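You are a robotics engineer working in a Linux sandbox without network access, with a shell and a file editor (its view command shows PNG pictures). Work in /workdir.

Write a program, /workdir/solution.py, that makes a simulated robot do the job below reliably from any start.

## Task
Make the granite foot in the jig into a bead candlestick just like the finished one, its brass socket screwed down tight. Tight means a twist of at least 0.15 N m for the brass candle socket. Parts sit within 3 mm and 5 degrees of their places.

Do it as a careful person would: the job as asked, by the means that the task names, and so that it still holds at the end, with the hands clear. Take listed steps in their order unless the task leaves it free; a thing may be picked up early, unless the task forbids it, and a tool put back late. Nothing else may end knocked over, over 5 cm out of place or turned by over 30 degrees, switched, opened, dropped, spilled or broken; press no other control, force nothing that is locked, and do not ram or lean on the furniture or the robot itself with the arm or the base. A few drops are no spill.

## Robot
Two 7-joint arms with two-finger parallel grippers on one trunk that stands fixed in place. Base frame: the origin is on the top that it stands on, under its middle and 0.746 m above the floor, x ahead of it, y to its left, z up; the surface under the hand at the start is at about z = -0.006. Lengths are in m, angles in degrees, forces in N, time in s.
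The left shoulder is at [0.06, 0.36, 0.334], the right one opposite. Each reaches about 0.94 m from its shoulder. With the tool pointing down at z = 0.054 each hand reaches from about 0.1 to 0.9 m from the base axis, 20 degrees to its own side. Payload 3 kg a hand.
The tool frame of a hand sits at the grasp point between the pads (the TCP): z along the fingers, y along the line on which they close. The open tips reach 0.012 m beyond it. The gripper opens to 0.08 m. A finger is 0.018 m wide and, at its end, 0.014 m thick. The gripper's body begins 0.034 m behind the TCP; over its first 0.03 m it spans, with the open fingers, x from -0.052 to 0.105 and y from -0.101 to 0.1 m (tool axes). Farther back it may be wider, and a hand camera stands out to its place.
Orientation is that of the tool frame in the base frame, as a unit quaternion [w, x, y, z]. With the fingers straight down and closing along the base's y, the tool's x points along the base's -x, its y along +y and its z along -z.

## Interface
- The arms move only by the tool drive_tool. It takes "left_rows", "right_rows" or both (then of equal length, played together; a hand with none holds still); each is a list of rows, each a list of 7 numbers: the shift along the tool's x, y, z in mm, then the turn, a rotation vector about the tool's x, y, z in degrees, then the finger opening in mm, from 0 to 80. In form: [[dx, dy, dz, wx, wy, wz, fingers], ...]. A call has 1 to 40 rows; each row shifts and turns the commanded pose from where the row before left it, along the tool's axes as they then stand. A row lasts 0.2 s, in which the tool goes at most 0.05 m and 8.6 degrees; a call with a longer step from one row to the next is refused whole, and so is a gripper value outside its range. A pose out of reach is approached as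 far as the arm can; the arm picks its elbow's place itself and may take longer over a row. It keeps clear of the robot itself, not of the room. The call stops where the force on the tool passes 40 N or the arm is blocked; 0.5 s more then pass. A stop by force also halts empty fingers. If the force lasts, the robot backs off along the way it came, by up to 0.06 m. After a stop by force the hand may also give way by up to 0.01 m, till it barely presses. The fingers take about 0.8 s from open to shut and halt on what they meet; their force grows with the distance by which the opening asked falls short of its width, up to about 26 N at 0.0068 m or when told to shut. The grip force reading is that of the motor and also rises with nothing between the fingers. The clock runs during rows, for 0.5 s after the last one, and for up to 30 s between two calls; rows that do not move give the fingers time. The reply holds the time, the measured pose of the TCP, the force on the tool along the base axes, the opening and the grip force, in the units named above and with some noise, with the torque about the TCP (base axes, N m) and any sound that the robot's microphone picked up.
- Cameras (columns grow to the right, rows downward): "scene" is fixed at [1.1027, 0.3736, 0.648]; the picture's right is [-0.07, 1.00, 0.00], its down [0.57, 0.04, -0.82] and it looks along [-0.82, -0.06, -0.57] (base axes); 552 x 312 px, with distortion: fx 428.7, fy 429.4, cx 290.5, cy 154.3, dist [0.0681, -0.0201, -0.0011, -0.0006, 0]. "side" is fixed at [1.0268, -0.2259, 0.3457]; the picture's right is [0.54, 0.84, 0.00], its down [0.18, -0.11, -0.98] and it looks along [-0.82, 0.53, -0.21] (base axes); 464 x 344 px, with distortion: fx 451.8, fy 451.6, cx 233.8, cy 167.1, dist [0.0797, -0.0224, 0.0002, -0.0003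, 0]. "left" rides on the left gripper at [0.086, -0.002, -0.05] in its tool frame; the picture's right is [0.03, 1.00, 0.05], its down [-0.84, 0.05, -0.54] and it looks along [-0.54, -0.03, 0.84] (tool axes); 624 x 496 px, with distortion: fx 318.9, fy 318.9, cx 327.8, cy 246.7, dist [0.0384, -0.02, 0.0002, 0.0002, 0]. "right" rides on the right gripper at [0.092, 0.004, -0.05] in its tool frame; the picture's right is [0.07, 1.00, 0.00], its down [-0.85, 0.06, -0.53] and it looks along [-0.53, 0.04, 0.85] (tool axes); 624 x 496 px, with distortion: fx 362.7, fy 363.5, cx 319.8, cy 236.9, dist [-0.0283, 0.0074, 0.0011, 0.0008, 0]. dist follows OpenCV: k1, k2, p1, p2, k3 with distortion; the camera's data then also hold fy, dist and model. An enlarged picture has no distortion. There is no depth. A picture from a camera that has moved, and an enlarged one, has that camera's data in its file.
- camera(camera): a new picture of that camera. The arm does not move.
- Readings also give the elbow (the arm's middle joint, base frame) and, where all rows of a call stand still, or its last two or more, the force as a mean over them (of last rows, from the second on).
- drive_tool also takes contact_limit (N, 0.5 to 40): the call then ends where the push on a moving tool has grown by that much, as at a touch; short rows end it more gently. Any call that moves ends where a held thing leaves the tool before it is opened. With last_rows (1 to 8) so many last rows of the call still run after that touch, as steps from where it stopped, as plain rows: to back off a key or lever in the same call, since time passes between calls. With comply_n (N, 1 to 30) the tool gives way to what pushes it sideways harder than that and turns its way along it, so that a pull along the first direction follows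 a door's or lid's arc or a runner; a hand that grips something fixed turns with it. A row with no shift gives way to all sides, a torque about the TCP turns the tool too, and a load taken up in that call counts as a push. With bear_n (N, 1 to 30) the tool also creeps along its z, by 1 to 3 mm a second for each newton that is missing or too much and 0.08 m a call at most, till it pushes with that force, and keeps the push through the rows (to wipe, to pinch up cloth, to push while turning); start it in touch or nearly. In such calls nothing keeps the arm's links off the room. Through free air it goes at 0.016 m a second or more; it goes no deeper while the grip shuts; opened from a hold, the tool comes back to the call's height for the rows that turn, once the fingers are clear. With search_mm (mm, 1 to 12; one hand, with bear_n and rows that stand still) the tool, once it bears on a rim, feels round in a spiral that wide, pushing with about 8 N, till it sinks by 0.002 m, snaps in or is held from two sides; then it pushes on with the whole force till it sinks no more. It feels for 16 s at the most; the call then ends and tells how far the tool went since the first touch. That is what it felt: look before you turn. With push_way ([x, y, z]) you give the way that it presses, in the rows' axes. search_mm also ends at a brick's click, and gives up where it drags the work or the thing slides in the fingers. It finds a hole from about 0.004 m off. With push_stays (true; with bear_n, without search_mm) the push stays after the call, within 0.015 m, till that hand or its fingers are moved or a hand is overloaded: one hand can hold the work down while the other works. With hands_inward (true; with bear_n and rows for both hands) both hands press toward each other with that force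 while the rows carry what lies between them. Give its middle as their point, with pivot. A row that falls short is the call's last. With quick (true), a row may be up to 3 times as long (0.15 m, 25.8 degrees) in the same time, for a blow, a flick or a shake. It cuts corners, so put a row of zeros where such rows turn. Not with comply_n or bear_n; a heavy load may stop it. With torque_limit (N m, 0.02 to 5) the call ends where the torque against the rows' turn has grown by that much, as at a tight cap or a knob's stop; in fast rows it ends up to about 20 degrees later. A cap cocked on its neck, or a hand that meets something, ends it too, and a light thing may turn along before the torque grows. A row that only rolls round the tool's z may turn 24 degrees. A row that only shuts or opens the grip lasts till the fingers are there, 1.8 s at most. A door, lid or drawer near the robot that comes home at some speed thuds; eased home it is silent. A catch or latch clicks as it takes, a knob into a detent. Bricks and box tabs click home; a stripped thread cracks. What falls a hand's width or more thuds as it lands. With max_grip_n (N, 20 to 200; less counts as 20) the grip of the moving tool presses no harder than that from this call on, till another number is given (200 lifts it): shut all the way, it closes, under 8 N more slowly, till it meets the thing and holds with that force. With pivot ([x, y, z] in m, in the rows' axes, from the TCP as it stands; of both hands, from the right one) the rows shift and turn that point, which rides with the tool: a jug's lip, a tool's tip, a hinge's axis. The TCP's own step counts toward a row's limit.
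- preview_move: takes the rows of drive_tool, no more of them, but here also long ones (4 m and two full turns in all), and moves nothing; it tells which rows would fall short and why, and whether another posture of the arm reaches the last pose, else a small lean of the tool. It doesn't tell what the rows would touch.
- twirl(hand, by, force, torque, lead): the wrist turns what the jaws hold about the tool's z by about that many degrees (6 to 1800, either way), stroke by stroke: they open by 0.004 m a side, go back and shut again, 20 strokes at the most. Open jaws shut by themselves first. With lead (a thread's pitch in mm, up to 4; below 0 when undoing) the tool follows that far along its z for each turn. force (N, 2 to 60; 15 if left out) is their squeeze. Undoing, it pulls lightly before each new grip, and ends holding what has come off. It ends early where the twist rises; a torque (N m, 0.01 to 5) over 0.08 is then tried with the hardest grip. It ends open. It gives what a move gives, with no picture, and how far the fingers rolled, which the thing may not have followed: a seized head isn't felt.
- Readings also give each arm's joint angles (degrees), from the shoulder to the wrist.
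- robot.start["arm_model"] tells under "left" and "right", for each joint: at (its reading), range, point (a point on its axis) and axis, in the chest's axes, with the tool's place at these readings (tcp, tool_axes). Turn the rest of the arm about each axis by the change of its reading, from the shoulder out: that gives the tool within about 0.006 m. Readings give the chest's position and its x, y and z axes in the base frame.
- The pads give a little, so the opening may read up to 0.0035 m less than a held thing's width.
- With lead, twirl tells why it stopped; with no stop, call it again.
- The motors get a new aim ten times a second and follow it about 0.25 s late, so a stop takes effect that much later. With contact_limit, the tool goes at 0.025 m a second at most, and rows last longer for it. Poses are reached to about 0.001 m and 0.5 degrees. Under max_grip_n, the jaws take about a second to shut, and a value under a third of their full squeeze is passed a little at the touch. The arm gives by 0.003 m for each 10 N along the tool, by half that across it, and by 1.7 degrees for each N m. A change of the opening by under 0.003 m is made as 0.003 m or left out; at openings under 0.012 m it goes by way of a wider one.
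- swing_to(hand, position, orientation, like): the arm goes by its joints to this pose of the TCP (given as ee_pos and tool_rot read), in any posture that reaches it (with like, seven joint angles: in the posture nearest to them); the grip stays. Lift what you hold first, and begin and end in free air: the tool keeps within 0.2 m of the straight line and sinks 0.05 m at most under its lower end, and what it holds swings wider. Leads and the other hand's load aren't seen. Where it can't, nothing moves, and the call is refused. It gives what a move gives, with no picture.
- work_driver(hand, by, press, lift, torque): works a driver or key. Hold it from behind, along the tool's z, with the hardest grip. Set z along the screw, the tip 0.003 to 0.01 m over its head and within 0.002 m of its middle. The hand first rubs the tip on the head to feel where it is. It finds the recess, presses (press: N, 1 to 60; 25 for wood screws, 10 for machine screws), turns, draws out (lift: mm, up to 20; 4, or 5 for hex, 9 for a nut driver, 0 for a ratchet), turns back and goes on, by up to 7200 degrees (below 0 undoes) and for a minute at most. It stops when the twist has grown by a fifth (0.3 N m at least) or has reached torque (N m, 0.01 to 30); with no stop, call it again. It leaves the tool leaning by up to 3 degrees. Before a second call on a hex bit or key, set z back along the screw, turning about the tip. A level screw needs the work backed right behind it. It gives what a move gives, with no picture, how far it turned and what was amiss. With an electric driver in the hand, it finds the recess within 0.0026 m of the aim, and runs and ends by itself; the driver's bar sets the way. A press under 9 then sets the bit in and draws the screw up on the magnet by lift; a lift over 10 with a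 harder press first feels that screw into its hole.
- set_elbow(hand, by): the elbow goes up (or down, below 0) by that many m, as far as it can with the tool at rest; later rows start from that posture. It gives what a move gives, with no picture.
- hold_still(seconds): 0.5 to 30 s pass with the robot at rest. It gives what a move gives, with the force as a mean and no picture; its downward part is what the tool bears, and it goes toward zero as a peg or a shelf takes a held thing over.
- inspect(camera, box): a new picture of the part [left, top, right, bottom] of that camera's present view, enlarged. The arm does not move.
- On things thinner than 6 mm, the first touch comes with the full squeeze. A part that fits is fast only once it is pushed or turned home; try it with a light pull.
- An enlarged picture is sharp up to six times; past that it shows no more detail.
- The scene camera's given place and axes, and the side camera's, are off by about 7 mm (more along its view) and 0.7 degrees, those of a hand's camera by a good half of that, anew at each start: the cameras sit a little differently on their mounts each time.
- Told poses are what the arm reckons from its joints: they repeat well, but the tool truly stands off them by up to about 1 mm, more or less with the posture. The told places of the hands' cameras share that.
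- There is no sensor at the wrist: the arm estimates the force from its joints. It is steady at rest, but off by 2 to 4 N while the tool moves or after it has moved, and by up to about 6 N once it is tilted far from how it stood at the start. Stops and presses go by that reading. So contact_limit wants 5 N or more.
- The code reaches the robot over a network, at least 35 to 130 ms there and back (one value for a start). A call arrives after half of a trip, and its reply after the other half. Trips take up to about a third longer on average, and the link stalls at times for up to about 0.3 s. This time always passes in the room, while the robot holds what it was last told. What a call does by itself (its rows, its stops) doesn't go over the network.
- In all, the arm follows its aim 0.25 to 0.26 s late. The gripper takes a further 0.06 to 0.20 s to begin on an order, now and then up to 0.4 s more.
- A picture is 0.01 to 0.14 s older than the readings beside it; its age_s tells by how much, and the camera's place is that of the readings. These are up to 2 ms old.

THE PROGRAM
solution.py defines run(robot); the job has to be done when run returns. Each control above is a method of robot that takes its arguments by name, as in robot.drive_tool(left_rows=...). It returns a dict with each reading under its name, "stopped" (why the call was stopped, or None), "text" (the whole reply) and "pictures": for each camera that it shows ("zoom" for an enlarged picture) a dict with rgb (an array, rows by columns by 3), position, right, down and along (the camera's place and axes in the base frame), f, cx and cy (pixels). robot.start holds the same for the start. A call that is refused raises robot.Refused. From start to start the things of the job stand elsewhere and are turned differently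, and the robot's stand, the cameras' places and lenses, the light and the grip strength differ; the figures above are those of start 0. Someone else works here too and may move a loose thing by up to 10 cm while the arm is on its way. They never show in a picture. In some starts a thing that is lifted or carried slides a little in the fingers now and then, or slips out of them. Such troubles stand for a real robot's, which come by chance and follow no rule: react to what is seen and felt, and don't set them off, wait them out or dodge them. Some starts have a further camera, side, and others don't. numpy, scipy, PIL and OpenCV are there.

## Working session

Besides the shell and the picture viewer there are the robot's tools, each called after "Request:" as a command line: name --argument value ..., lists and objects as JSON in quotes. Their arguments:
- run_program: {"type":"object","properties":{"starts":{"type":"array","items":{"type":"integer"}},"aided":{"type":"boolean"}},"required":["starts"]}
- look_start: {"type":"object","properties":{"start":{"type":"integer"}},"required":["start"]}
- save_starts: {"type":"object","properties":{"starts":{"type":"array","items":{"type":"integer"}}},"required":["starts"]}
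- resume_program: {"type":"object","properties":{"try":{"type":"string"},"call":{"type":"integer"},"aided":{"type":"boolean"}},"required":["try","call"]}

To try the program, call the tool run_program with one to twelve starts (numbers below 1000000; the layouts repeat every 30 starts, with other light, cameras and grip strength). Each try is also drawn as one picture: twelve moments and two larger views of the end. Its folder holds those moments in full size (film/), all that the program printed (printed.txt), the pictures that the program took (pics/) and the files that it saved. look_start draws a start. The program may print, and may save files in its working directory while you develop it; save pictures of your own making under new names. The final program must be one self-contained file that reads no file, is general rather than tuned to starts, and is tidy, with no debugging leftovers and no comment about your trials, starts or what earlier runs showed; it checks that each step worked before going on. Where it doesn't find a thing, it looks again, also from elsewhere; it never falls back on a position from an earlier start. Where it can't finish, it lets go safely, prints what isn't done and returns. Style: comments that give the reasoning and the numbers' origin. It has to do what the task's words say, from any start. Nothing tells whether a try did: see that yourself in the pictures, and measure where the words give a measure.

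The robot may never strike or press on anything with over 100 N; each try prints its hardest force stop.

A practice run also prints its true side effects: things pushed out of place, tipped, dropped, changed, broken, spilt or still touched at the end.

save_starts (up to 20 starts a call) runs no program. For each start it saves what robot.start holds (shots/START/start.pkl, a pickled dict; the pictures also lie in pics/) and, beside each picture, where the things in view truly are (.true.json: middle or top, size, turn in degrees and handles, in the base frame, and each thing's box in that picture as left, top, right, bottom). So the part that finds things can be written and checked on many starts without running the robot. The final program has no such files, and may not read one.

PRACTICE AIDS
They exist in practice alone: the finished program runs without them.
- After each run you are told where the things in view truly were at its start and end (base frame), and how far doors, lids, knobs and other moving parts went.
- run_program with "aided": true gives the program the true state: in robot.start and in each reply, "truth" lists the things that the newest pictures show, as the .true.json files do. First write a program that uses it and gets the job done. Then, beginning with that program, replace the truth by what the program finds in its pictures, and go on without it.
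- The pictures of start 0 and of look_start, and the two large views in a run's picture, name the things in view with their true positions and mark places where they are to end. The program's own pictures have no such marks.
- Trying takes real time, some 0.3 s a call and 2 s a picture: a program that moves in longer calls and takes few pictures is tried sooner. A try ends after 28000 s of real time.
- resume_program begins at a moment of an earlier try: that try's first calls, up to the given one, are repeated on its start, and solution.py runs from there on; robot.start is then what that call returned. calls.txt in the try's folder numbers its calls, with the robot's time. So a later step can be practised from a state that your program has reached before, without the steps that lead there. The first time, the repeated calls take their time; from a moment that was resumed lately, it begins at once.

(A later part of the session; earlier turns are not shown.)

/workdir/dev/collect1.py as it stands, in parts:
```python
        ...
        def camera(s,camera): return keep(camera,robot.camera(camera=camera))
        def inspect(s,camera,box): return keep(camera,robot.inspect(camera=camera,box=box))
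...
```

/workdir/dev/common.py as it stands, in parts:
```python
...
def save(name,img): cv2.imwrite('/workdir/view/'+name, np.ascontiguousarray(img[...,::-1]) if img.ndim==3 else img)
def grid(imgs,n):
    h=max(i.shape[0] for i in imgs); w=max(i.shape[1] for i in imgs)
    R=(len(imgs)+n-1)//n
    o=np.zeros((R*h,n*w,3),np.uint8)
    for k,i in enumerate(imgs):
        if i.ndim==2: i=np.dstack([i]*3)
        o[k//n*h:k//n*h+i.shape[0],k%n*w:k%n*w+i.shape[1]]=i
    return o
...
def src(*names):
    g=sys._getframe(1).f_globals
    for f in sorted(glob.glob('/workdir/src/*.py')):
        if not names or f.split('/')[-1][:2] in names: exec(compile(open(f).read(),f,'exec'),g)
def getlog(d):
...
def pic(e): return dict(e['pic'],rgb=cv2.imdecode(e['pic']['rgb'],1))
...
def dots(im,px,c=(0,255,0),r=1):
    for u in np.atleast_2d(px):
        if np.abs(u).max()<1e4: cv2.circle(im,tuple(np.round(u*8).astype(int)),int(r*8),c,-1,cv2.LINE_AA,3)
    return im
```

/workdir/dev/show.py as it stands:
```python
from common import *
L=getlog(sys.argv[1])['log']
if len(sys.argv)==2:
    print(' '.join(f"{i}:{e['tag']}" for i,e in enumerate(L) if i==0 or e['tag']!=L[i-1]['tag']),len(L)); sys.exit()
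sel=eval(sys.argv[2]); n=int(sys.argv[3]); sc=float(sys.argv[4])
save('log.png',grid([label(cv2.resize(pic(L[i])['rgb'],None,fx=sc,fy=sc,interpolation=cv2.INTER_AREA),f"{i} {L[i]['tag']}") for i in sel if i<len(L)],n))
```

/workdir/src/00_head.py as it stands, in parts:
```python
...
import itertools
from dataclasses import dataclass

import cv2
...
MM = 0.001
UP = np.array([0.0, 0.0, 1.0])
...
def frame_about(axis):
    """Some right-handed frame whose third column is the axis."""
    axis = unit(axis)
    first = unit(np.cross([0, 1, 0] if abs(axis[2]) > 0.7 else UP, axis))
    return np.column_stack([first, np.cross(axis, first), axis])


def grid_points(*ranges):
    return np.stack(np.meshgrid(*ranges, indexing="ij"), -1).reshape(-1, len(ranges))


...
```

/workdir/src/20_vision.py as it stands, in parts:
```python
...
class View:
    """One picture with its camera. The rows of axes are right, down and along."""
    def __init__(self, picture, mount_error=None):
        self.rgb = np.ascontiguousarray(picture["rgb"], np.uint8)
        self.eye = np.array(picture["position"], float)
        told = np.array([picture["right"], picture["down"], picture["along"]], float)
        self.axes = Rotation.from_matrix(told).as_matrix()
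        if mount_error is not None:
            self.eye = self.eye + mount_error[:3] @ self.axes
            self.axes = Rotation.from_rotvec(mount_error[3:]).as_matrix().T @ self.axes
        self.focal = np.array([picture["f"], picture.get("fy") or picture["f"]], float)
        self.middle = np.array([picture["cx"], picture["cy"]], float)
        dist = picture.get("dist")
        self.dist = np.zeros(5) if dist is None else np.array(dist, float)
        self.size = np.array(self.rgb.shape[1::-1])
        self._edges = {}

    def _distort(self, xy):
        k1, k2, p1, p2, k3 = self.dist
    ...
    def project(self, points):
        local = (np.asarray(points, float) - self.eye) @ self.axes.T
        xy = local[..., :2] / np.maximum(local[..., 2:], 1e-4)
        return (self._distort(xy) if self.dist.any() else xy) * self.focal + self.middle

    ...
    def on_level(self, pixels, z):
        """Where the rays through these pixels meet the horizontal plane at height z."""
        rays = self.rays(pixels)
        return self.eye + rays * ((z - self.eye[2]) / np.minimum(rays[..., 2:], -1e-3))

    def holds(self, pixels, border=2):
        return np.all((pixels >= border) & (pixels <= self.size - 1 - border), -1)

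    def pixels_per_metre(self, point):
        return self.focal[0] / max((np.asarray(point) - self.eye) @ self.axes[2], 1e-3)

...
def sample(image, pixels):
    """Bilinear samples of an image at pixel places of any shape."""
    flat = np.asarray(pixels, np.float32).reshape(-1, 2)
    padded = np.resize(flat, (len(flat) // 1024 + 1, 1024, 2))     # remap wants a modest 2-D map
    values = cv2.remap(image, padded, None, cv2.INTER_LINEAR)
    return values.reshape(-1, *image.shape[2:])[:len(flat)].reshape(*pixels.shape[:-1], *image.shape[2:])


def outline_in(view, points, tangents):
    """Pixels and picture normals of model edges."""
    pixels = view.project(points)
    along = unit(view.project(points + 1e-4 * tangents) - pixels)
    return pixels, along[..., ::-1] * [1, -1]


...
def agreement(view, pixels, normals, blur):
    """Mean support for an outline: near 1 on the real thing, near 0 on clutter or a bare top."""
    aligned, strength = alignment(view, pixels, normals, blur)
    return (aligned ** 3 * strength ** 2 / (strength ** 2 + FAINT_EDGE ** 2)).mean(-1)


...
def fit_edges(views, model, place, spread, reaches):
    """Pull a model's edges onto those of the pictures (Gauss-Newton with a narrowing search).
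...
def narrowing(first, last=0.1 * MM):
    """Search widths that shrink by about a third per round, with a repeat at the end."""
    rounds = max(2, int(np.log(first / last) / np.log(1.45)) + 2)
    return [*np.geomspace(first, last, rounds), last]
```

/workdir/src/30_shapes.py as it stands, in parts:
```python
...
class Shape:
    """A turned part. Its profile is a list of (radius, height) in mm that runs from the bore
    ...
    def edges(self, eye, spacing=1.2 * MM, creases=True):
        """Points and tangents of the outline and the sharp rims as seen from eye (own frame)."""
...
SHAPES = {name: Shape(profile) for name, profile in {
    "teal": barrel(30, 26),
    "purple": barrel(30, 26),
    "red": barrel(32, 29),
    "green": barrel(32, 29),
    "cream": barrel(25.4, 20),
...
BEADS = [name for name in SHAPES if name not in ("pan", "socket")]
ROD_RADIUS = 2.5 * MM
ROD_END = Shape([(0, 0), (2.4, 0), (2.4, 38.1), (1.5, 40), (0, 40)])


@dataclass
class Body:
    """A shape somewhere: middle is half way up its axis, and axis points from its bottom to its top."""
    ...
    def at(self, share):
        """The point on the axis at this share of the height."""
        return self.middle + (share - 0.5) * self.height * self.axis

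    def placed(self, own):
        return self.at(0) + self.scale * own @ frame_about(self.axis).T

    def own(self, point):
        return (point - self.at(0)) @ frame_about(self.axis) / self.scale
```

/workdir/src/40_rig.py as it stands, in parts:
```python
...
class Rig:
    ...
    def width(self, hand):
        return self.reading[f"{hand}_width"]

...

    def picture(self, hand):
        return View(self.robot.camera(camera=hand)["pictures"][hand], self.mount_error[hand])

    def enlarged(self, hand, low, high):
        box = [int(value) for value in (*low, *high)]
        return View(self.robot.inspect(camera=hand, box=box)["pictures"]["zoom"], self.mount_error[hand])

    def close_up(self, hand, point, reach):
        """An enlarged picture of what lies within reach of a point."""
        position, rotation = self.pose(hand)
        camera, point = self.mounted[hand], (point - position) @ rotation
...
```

View /workdir/view/log.png

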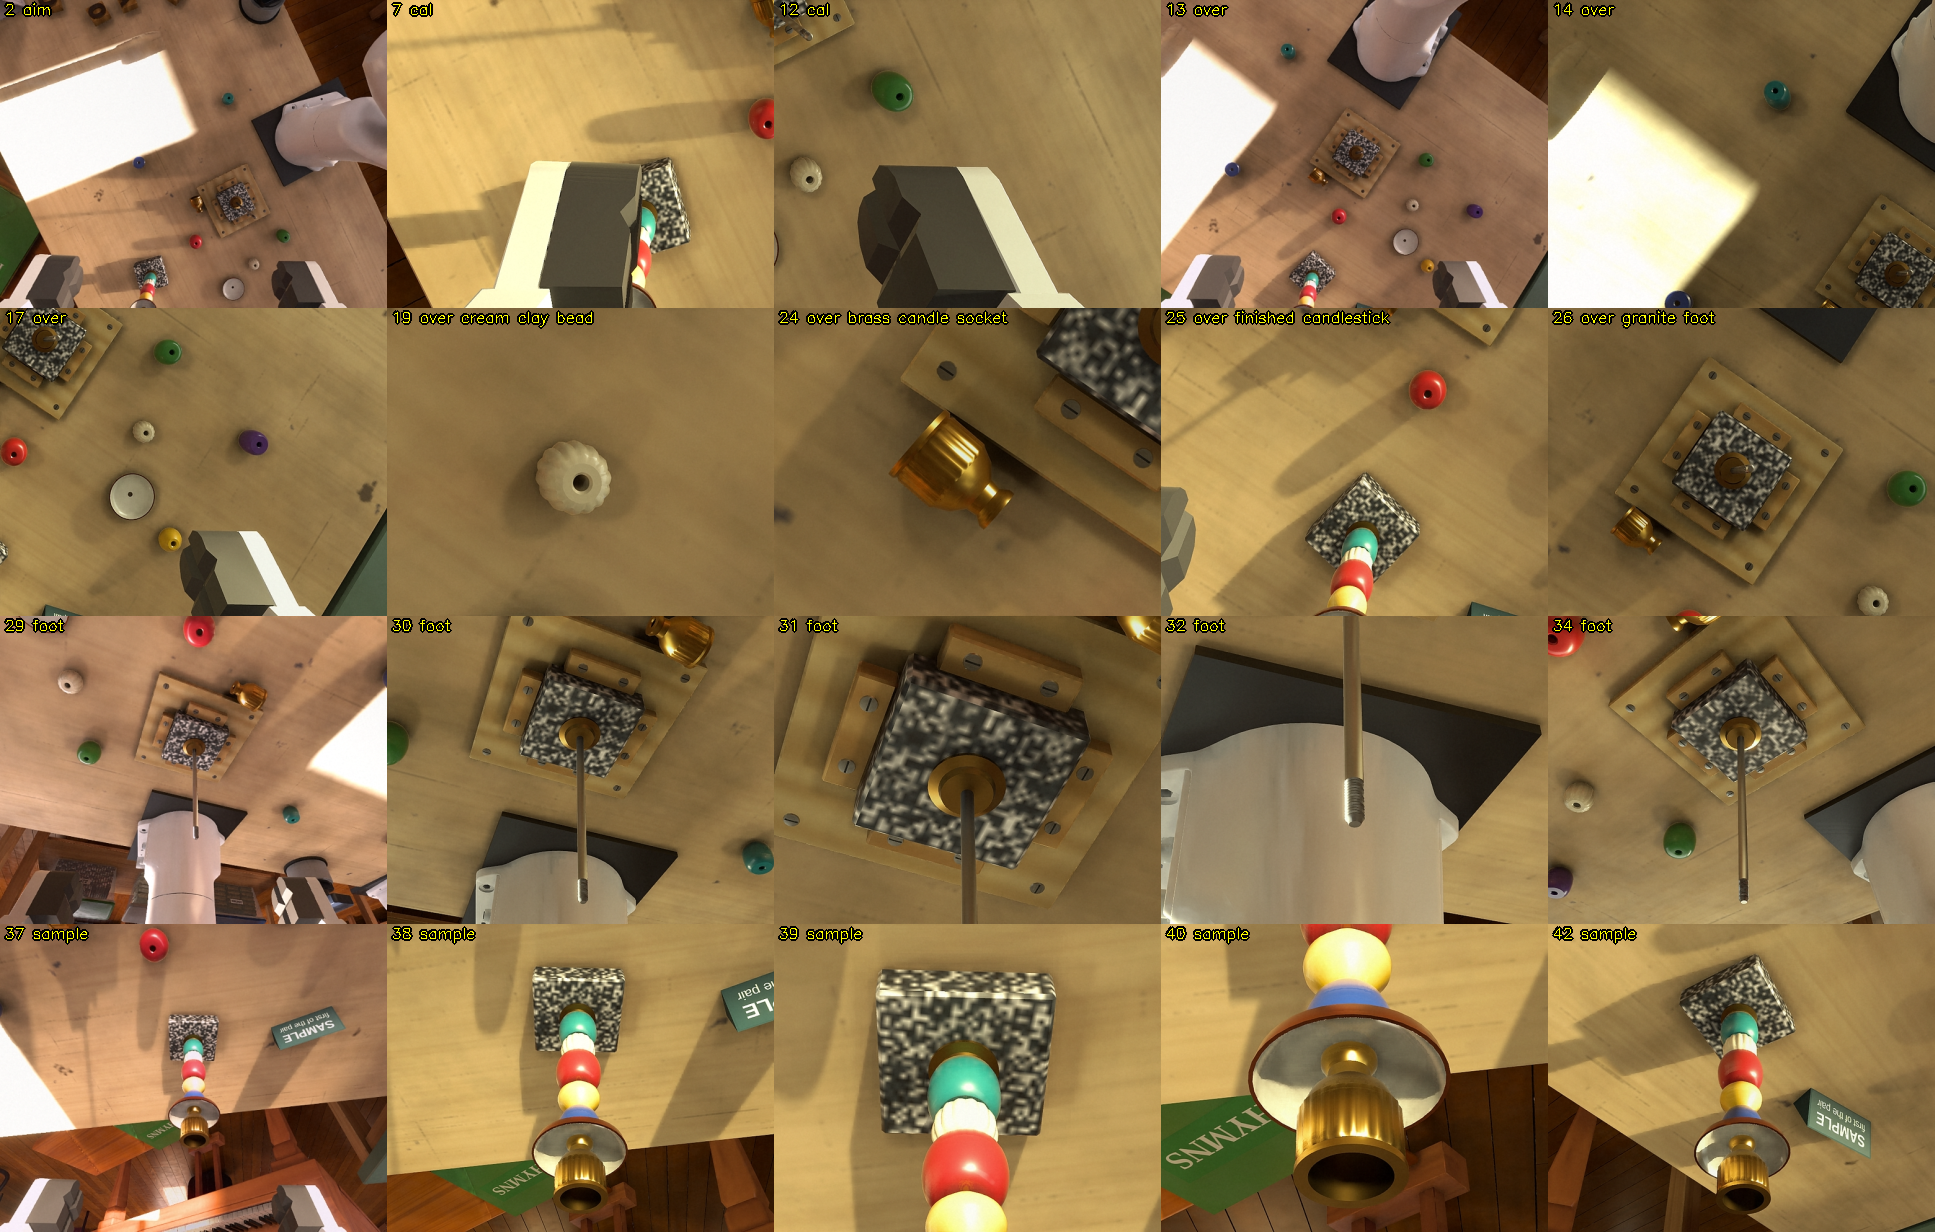

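```bash
cd /workdir
cat >> src/30_shapes.py <<'EOF'

    def outline(self, view, **kind):
        points, tangents = self.shape.edges(self.own(view.eye), **kind)
        return self.placed(points), tangents @ frame_about(self.axis).T


def fit_body(views, body, reach, shift=(5, 5, 5), lean=0.0, grow=0.0, level=False):
    """Fit a body to pictures. shift (mm), lean (degrees) and grow are the doubts about its place,
    axis and scale; a level body only turns about the vertical. Returns it and the share of outline found."""
    frame = frame_about(body.axis)
    pivots = np.array([UP, 0 * UP]) if level else frame.T[:2]

    def pose(x):
        rotation = Rotation.from_rotvec(x[3:5] @ pivots).as_matrix() @ frame
        return body.middle + x[:3], rotation, body.scale + x[5]

    def model(x, view):
        middle, rotation, scale = pose(x)
        points, tangents = body.shape.edges((view.eye - middle) @ rotation / scale + centre)
        shown = view.shows(place(x, points, view))
        return points[shown], tangents[shown]

    def place(x, own, view):
        middle, rotation, scale = pose(x)
        return middle + scale * (own - centre) @ rotation.T

    centre = body.shape.height / 2 * UP
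    spread = np.r_[np.multiply(shift, MM), np.radians([lean, lean]), grow] + 1e-8
    x, found = fit_edges(views, model, place, spread, narrowing(reach))
    middle, rotation, scale = pose(x)
    return replace(body, middle=middle, axis=rotation[:, 2], scale=scale), found


def slide_search(views, outline, shifts, step):
    """Try an outline at many shifts, step apart. Returns the best shift and its agreement (0 to 1)."""
    total, count = np.zeros(len(shifts)), 0
    for view in views:
        points, tangents = outline(view)
        shown = view.shows(points)
        count += max(shown.sum(), 0.6 * len(shown))     # a mostly hidden outline proves little
        if shown.any():
            pixels, normals = outline_in(view, points[shown], tangents[shown])
            middle = points[shown].mean(0)
            blur = 2.0 ** np.round(np.log2(np.clip(0.3 * step * view.pixels_per_metre(middle), 1, 8)))
            moved = view.project(middle + shifts) - view.project(middle)
            total += shown.sum() * agreement(view, pixels + moved[:, None], normals, blur)
    return shifts[total.argmax()], total.max() / max(count, 1)


def shifts_within(reach, step, upward=0.0):
    span = [np.arange(-round(r / step), round(r / step) + 1) * step for r in (reach, reach, upward)]
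    return grid_points(*span)
EOF
python - <<'EOF'
s=open('/workdir/src/00_head.py').read()
s=s.replace("import dataclass\n","import dataclass, replace\n")
open('/workdir/src/00_head.py','w').write(s)
s=open('/workdir/src/20_vision.py').read()
s=s.replace('''        self._edges = {}

''','''        self.covered = np.zeros(self.rgb.shape[:2], np.uint8)
        self._edges = {}

''')
s=s.replace('''    def pixels_per_metre''','''    def cover(self, corners):
        """Mark what a convex thing in front of the camera hides."""
        hull = cv2.convexHull(np.clip(self.project(corners), -9000, 9000).astype(np.int32))
        cv2.fillConvexPoly(self.covered, hull, 1)

    def shows(self, points):
        pixels = self.project(points)
        return self.holds(pixels) & (sample(self.covered, pixels) == 0)

    def pixels_per_metre''')
open('/workdir/src/20_vision.py','w').write(s)
s=open('/workdir/src/40_rig.py').read()
s=s.replace('''    def picture(self, hand):
        return View(self.robot.camera(camera=hand)["pictures"][hand], self.mount_error[hand])

    def enlarged(self, hand, low, high):
        box = [int(value) for value in (*low, *high)]
        return View(self.robot.inspect(camera=hand, box=box)["pictures"]["zoom"], self.mount_error[hand])
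''','''    def enlarged(self, hand, low, high):
        """Only enlarged pictures are used: they are sharper and truer in colour than plain ones."""
        box = [int(value) for value in (*low, *high)]
        view = View(self.robot.inspect(camera=hand, box=box)["pictures"]["zoom"], self.mount_error[hand])
        cover_fingers(view, *self.pose(hand), self.width(hand))
        return view
''')
s=s.replace('''@dataclass
class Option''','''def cover_fingers(view, position, rotation, width):
    pad = grid_points([-9.2, 9.2], [-0.7, 14.5], [-6, 11.3])
    shank = np.vstack([grid_points([-9.2, 9.2], [9, 16], [-5]), grid_points([-11, 11], [6, 28], [-34])])
    for corners, side in itertools.product((pad, shank), (-1, 1)):
        view.cover(position + (corners * MM + [0, width / 2, 0]) * [1, side, 1] @ rotation.T)


@dataclass
class Option''')
open('/workdir/src/40_rig.py','w').write(s)
EOF
cd dev; cat >> common.py <<'EOF'
def q2R(q):
    from scipy.spatial.transform import Rotation
    return Rotation.from_quat([q[1],q[2],q[3],q[0]]).as_matrix()
def view(e,cal=True):
    g=sys._getframe(1).f_globals
    v=g['View'](pic(e),e['cal'] if cal else None); h=e['hand']; r=e['reading']
    v.pose=np.array(r[h+'_ee_pos']),q2R(r[h+'_tool_rot']); v.w=r[h+'_width']
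    g['cover_fingers'](v,*v.pose,v.w); return v
def kind(n): return {'enamel':'pan','brass':'socket','granite':'foot','finished':'sample','sample':'sign'}.get(n.split()[0],n.split()[0])
EOF
cat > t.py <<'EOF'
from common import *
import time
src()
D=getlog('013_start30'); L=D['log']; I=[]
for e in L[18:29]:
    n=e['tag'][5:]; k=kind(n)
    if k not in SHAPES or k=='socket': continue
    t=D['truth'][n]; out=[]
    for cal in (False,True):
        v=view(e,cal); b=Body(k,SHAPES[k],np.array(t['centre']),UP,1.0)
        t0=time.time()
        s,a=slide_search([v],b.outline,shifts_within(0.015,MM),MM); b.middle=b.middle+s
        b,f=fit_body([v],b,1.5*MM,(5,5,0),grow=0.05)
        out+=[((b.middle-t['centre'])*1000)[:2].round(1),round(b.scale,3)]
    print(k,*out,round(a,2),round(f,2),round(time.time()-t0,2))
    I.append(dots(v.rgb.copy(),v.project(b.outline(v)[0]),r=0.6)[100:400,160:460])
save('o.png',grid(I,4))
EOF
python t.py
```

```text
teal [4.  0.1] 1.003 [-5.8 -3.8] 1.01 0.77 0.51 0.1
cream [5.7 0.7] 1.006 [-4.  -3.2] 0.999 0.44 0.27 0.1
red [6.1 0.4] 0.984 [-4.1 -3.3] 0.977 0.62 0.44 0.1
yellow [6.1 0.5] 1.004 [-4.2 -5. ] 0.993 0.81 0.63 0.09
blue [ 5.6 -0.6] 1.018 [-4.8 -2.7] 1.009 0.82 0.55 0.12
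pan [6.3 1. ] 1.005 [-3.8 -3.6] 0.997 0.77 0.68 0.12
green [5.8 0.3] 0.97 [-3.7 -2.9] 0.969 0.53 0.51 0.1
purple [ 6.9 -0.3] 0.998 [-2.5 -4.2] 0.999 0.63 0.54 0.11
```

View /workdir/view/o.png

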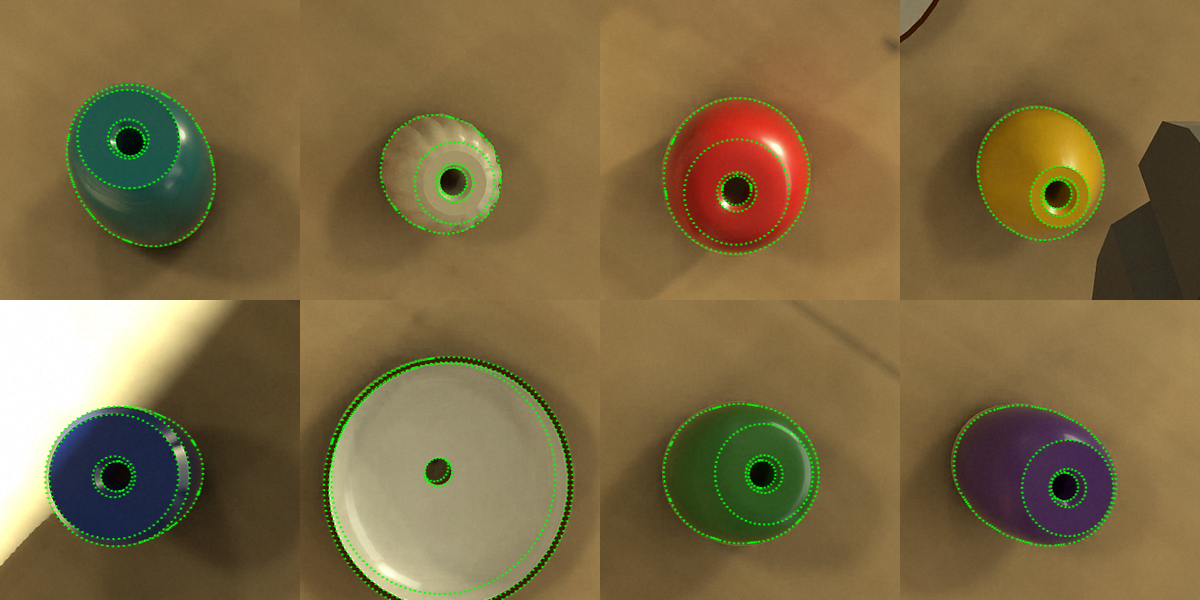

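```bash
cd /workdir; cat > src/35_find.py <<'EOF'


# ---------------------------------------------------------------------------
# Finding things in pictures from above
# ---------------------------------------------------------------------------

def peaks(score, least, apart):
    """Pixels of the local maxima over least, best first."""
    rows, columns = np.nonzero((score == ndimage.maximum_filter(score, int(apart) * 2 + 1)) & (score > least))
    order = np.argsort(-score[rows, columns])
    return np.column_stack([columns, rows])[order], score[rows, columns][order]


def pixels_per_mm(view):
    return view.pixels_per_metre(view.on_level(view.size / 2, 0.0)) * MM


def granite_map(view):
    """Share of speckled stone round each pixel. Speckles are the only thing here with strong
    edges in all directions within a few mm, over a patch as wide as a foot."""
    mm = pixels_per_mm(view)
    grey = cv2.GaussianBlur(np.log(view.rgb.min(2).astype(np.float32) + 20), (0, 0), 0.5 * mm)
    gy, gx = np.gradient(grey * mm)
    xx, yy, xy = (cv2.GaussianBlur(product, (0, 0), 2.5 * mm) for product in (gx * gx, gy * gy, gx * gy))
    weaker = np.sqrt(np.abs(xx + yy - np.hypot(xx - yy, 2 * xy)) / 2)
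    speckled = (weaker > 0.05) & (view.covered == 0)
    return cv2.GaussianBlur(speckled.astype(np.float32), (0, 0), 25 * mm, borderType=cv2.BORDER_CONSTANT), weaker
EOF
cd dev; cat > t.py <<'EOF'
from common import *
src()
I=[]
for r,idx in (('013_start30',[4,6]),('013_start34',[3,4,5,6])):
  L=getlog(r)['log']
  for i in idx:
    v=view(L[i]); g,w=granite_map(v); p,s=peaks(g,0.1,40)
    print(v.on_level(p,0.02)[:,:2].round(3).tolist(),s.round(2))
    I+=[cv2.resize(x,None,fx=.7,fy=.7) for x in (v.rgb,np.clip(w*2000,0,255).astype(np.uint8))]
save('o.png',grid(I,4))
EOF
python t.py
```

```text
[[0.543, 0.473], [0.365, 0.375], [0.416, 0.458], [0.45, 0.223]] [0.78 0.31 0.11 0.11]
[[0.289, 0.414], [0.391, 0.597], [-0.05, 0.497], [-0.034, 0.607], [0.415, 0.458]] [0.89 0.2  0.19 0.13 0.13]
[[0.14, -0.003], [-0.098, 0.164], [0.061, 0.072], [-0.123, -0.012], [-0.044, 0.009], [0.048, 0.278]] [0.77 0.75 0.26 0.13 0.12 0.1 ]
[[0.148, -0.007], [0.274, -0.352]] [0.86 0.1 ]
[[0.046, 0.28]] [0.11]
[[0.557, 0.443], [0.658, 0.458]] [0.22 0.21]
```

View /workdir/view/o.png

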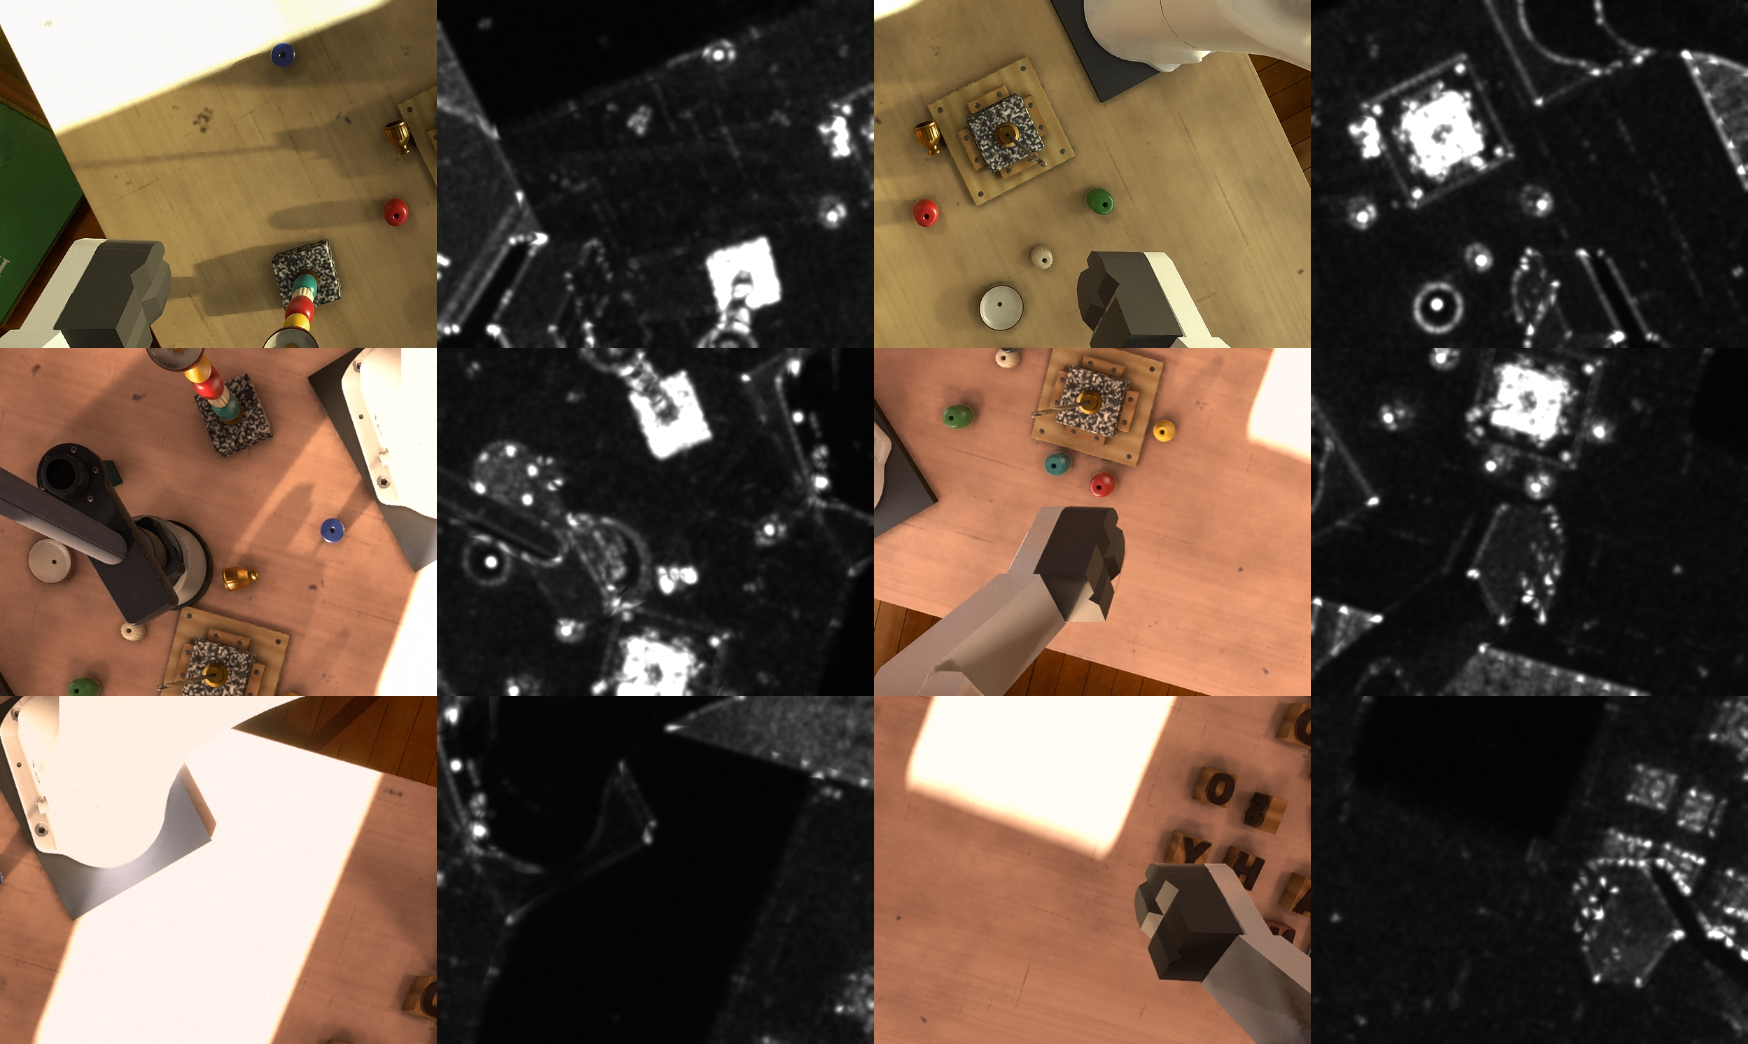

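```bash
cd /workdir; python - <<'EOF'
s=open('/workdir/src/30_shapes.py').read()
s=s.replace('''            pixels, normals = outline_in(view, points[shown], tangents[shown])
            middle = points[shown].mean(0)
            blur = 2.0 ** np.round(np.log2(np.clip(0.3 * step * view.pixels_per_metre(middle), 1, 8)))
            moved = view.project(middle + shifts) - view.project(middle)
            total += shown.sum() * agreement(view, pixels + moved[:, None], normals, blur)
''','''            some = np.flatnonzero(shown)[::shown.sum() // 150 + 1]
            normals = outline_in(view, points[some], tangents[some])[1]
            blur = 2.0 ** np.round(np.log2(np.clip(0.3 * step * view.pixels_per_metre(points.mean(0)), 1, 8)))
            total += shown.sum() * agreement(view, view.project(points[some] + shifts[:, None]), normals, blur)
''')
s=s.replace('''ROD_RADIUS = 2.5 * MM
''','''# The foot: a granite slab with a brass collar and the rod. In the jig it stands on a plate.
SLAB_HALF, SLAB_HEIGHT, COLLAR_HEIGHT = 36 * MM, 20 * MM, 6 * MM
PLATE_HALF, PLATE_HEIGHT = 70 * MM, 8.5 * MM
POST = Shape([(0, 0), (14, 0), (14, 1.2), (9.5, 3), (9.5, 6), (2.5, 6), (2.5, 134.1), (1.5, 136), (0, 136)])
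CROWN = Shape(np.vstack([SHAPES["pan"].profile[1:10] / MM, SHAPES["socket"].profile[4:] / MM + [0, 3]]))
''')
open('/workdir/src/30_shapes.py','w').write(s)
EOF
cd dev; cat > t.py <<'EOF'
from common import *
import time
src()
L=getlog('013_start30')['log']; I=[]
for P,idx in (([0.289,0.414,0],[30,34]),([0.543,0.473,0],[38,42])):
    V=[view(L[i]) for i in idx]
    for n,sh,z in (('post',POST,0.09),('crown',CROWN,0.16)):
        t=time.time()
        b=Body(n,sh,np.array(P)+UP*z,UP,1.0)
        s,a=slide_search(V,b.outline,shifts_within(0.024,2*MM,0.018),2*MM); b.middle=b.middle+s
        b,f=fit_body(V,b,2*MM,grow=0.05)
        print(n,round(a,2),round(f,2),b.middle.round(4),round(b.scale,3),b.at(0).round(4),b.at(1).round(4),round(time.time()-t,1))
        if f>0.4:
            for v in V+[view(L[idx[0]+1]),view(L[idx[0]+2])]:
                I.append(cv2.resize(dots(v.rgb.copy(),v.project(b.outline(v)[0]),r=0.6),None,fx=.8,fy=.8))
save('o.png',grid(I,4))
EOF
python t.py
```

```text
post 0.53 0.44 [0.29   0.4207 0.086 ] 1.02 [0.29   0.4207 0.0167] [0.29   0.4207 0.1553] 0.7
crown 0.15 0.07 [0.2847 0.4046 0.1449] 1.028 [0.2847 0.4046 0.1243] [0.2847 0.4046 0.1655] 0.6
post 0.15 0.13 [0.5171 0.457  0.0728] 0.974 [0.5171 0.457  0.0066] [0.5171 0.457  0.1391] 0.6
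crown 0.58 0.5 [0.5502 0.4845 0.1538] 0.965 [0.5502 0.4845 0.1346] [0.5502 0.4845 0.1731] 0.7
```

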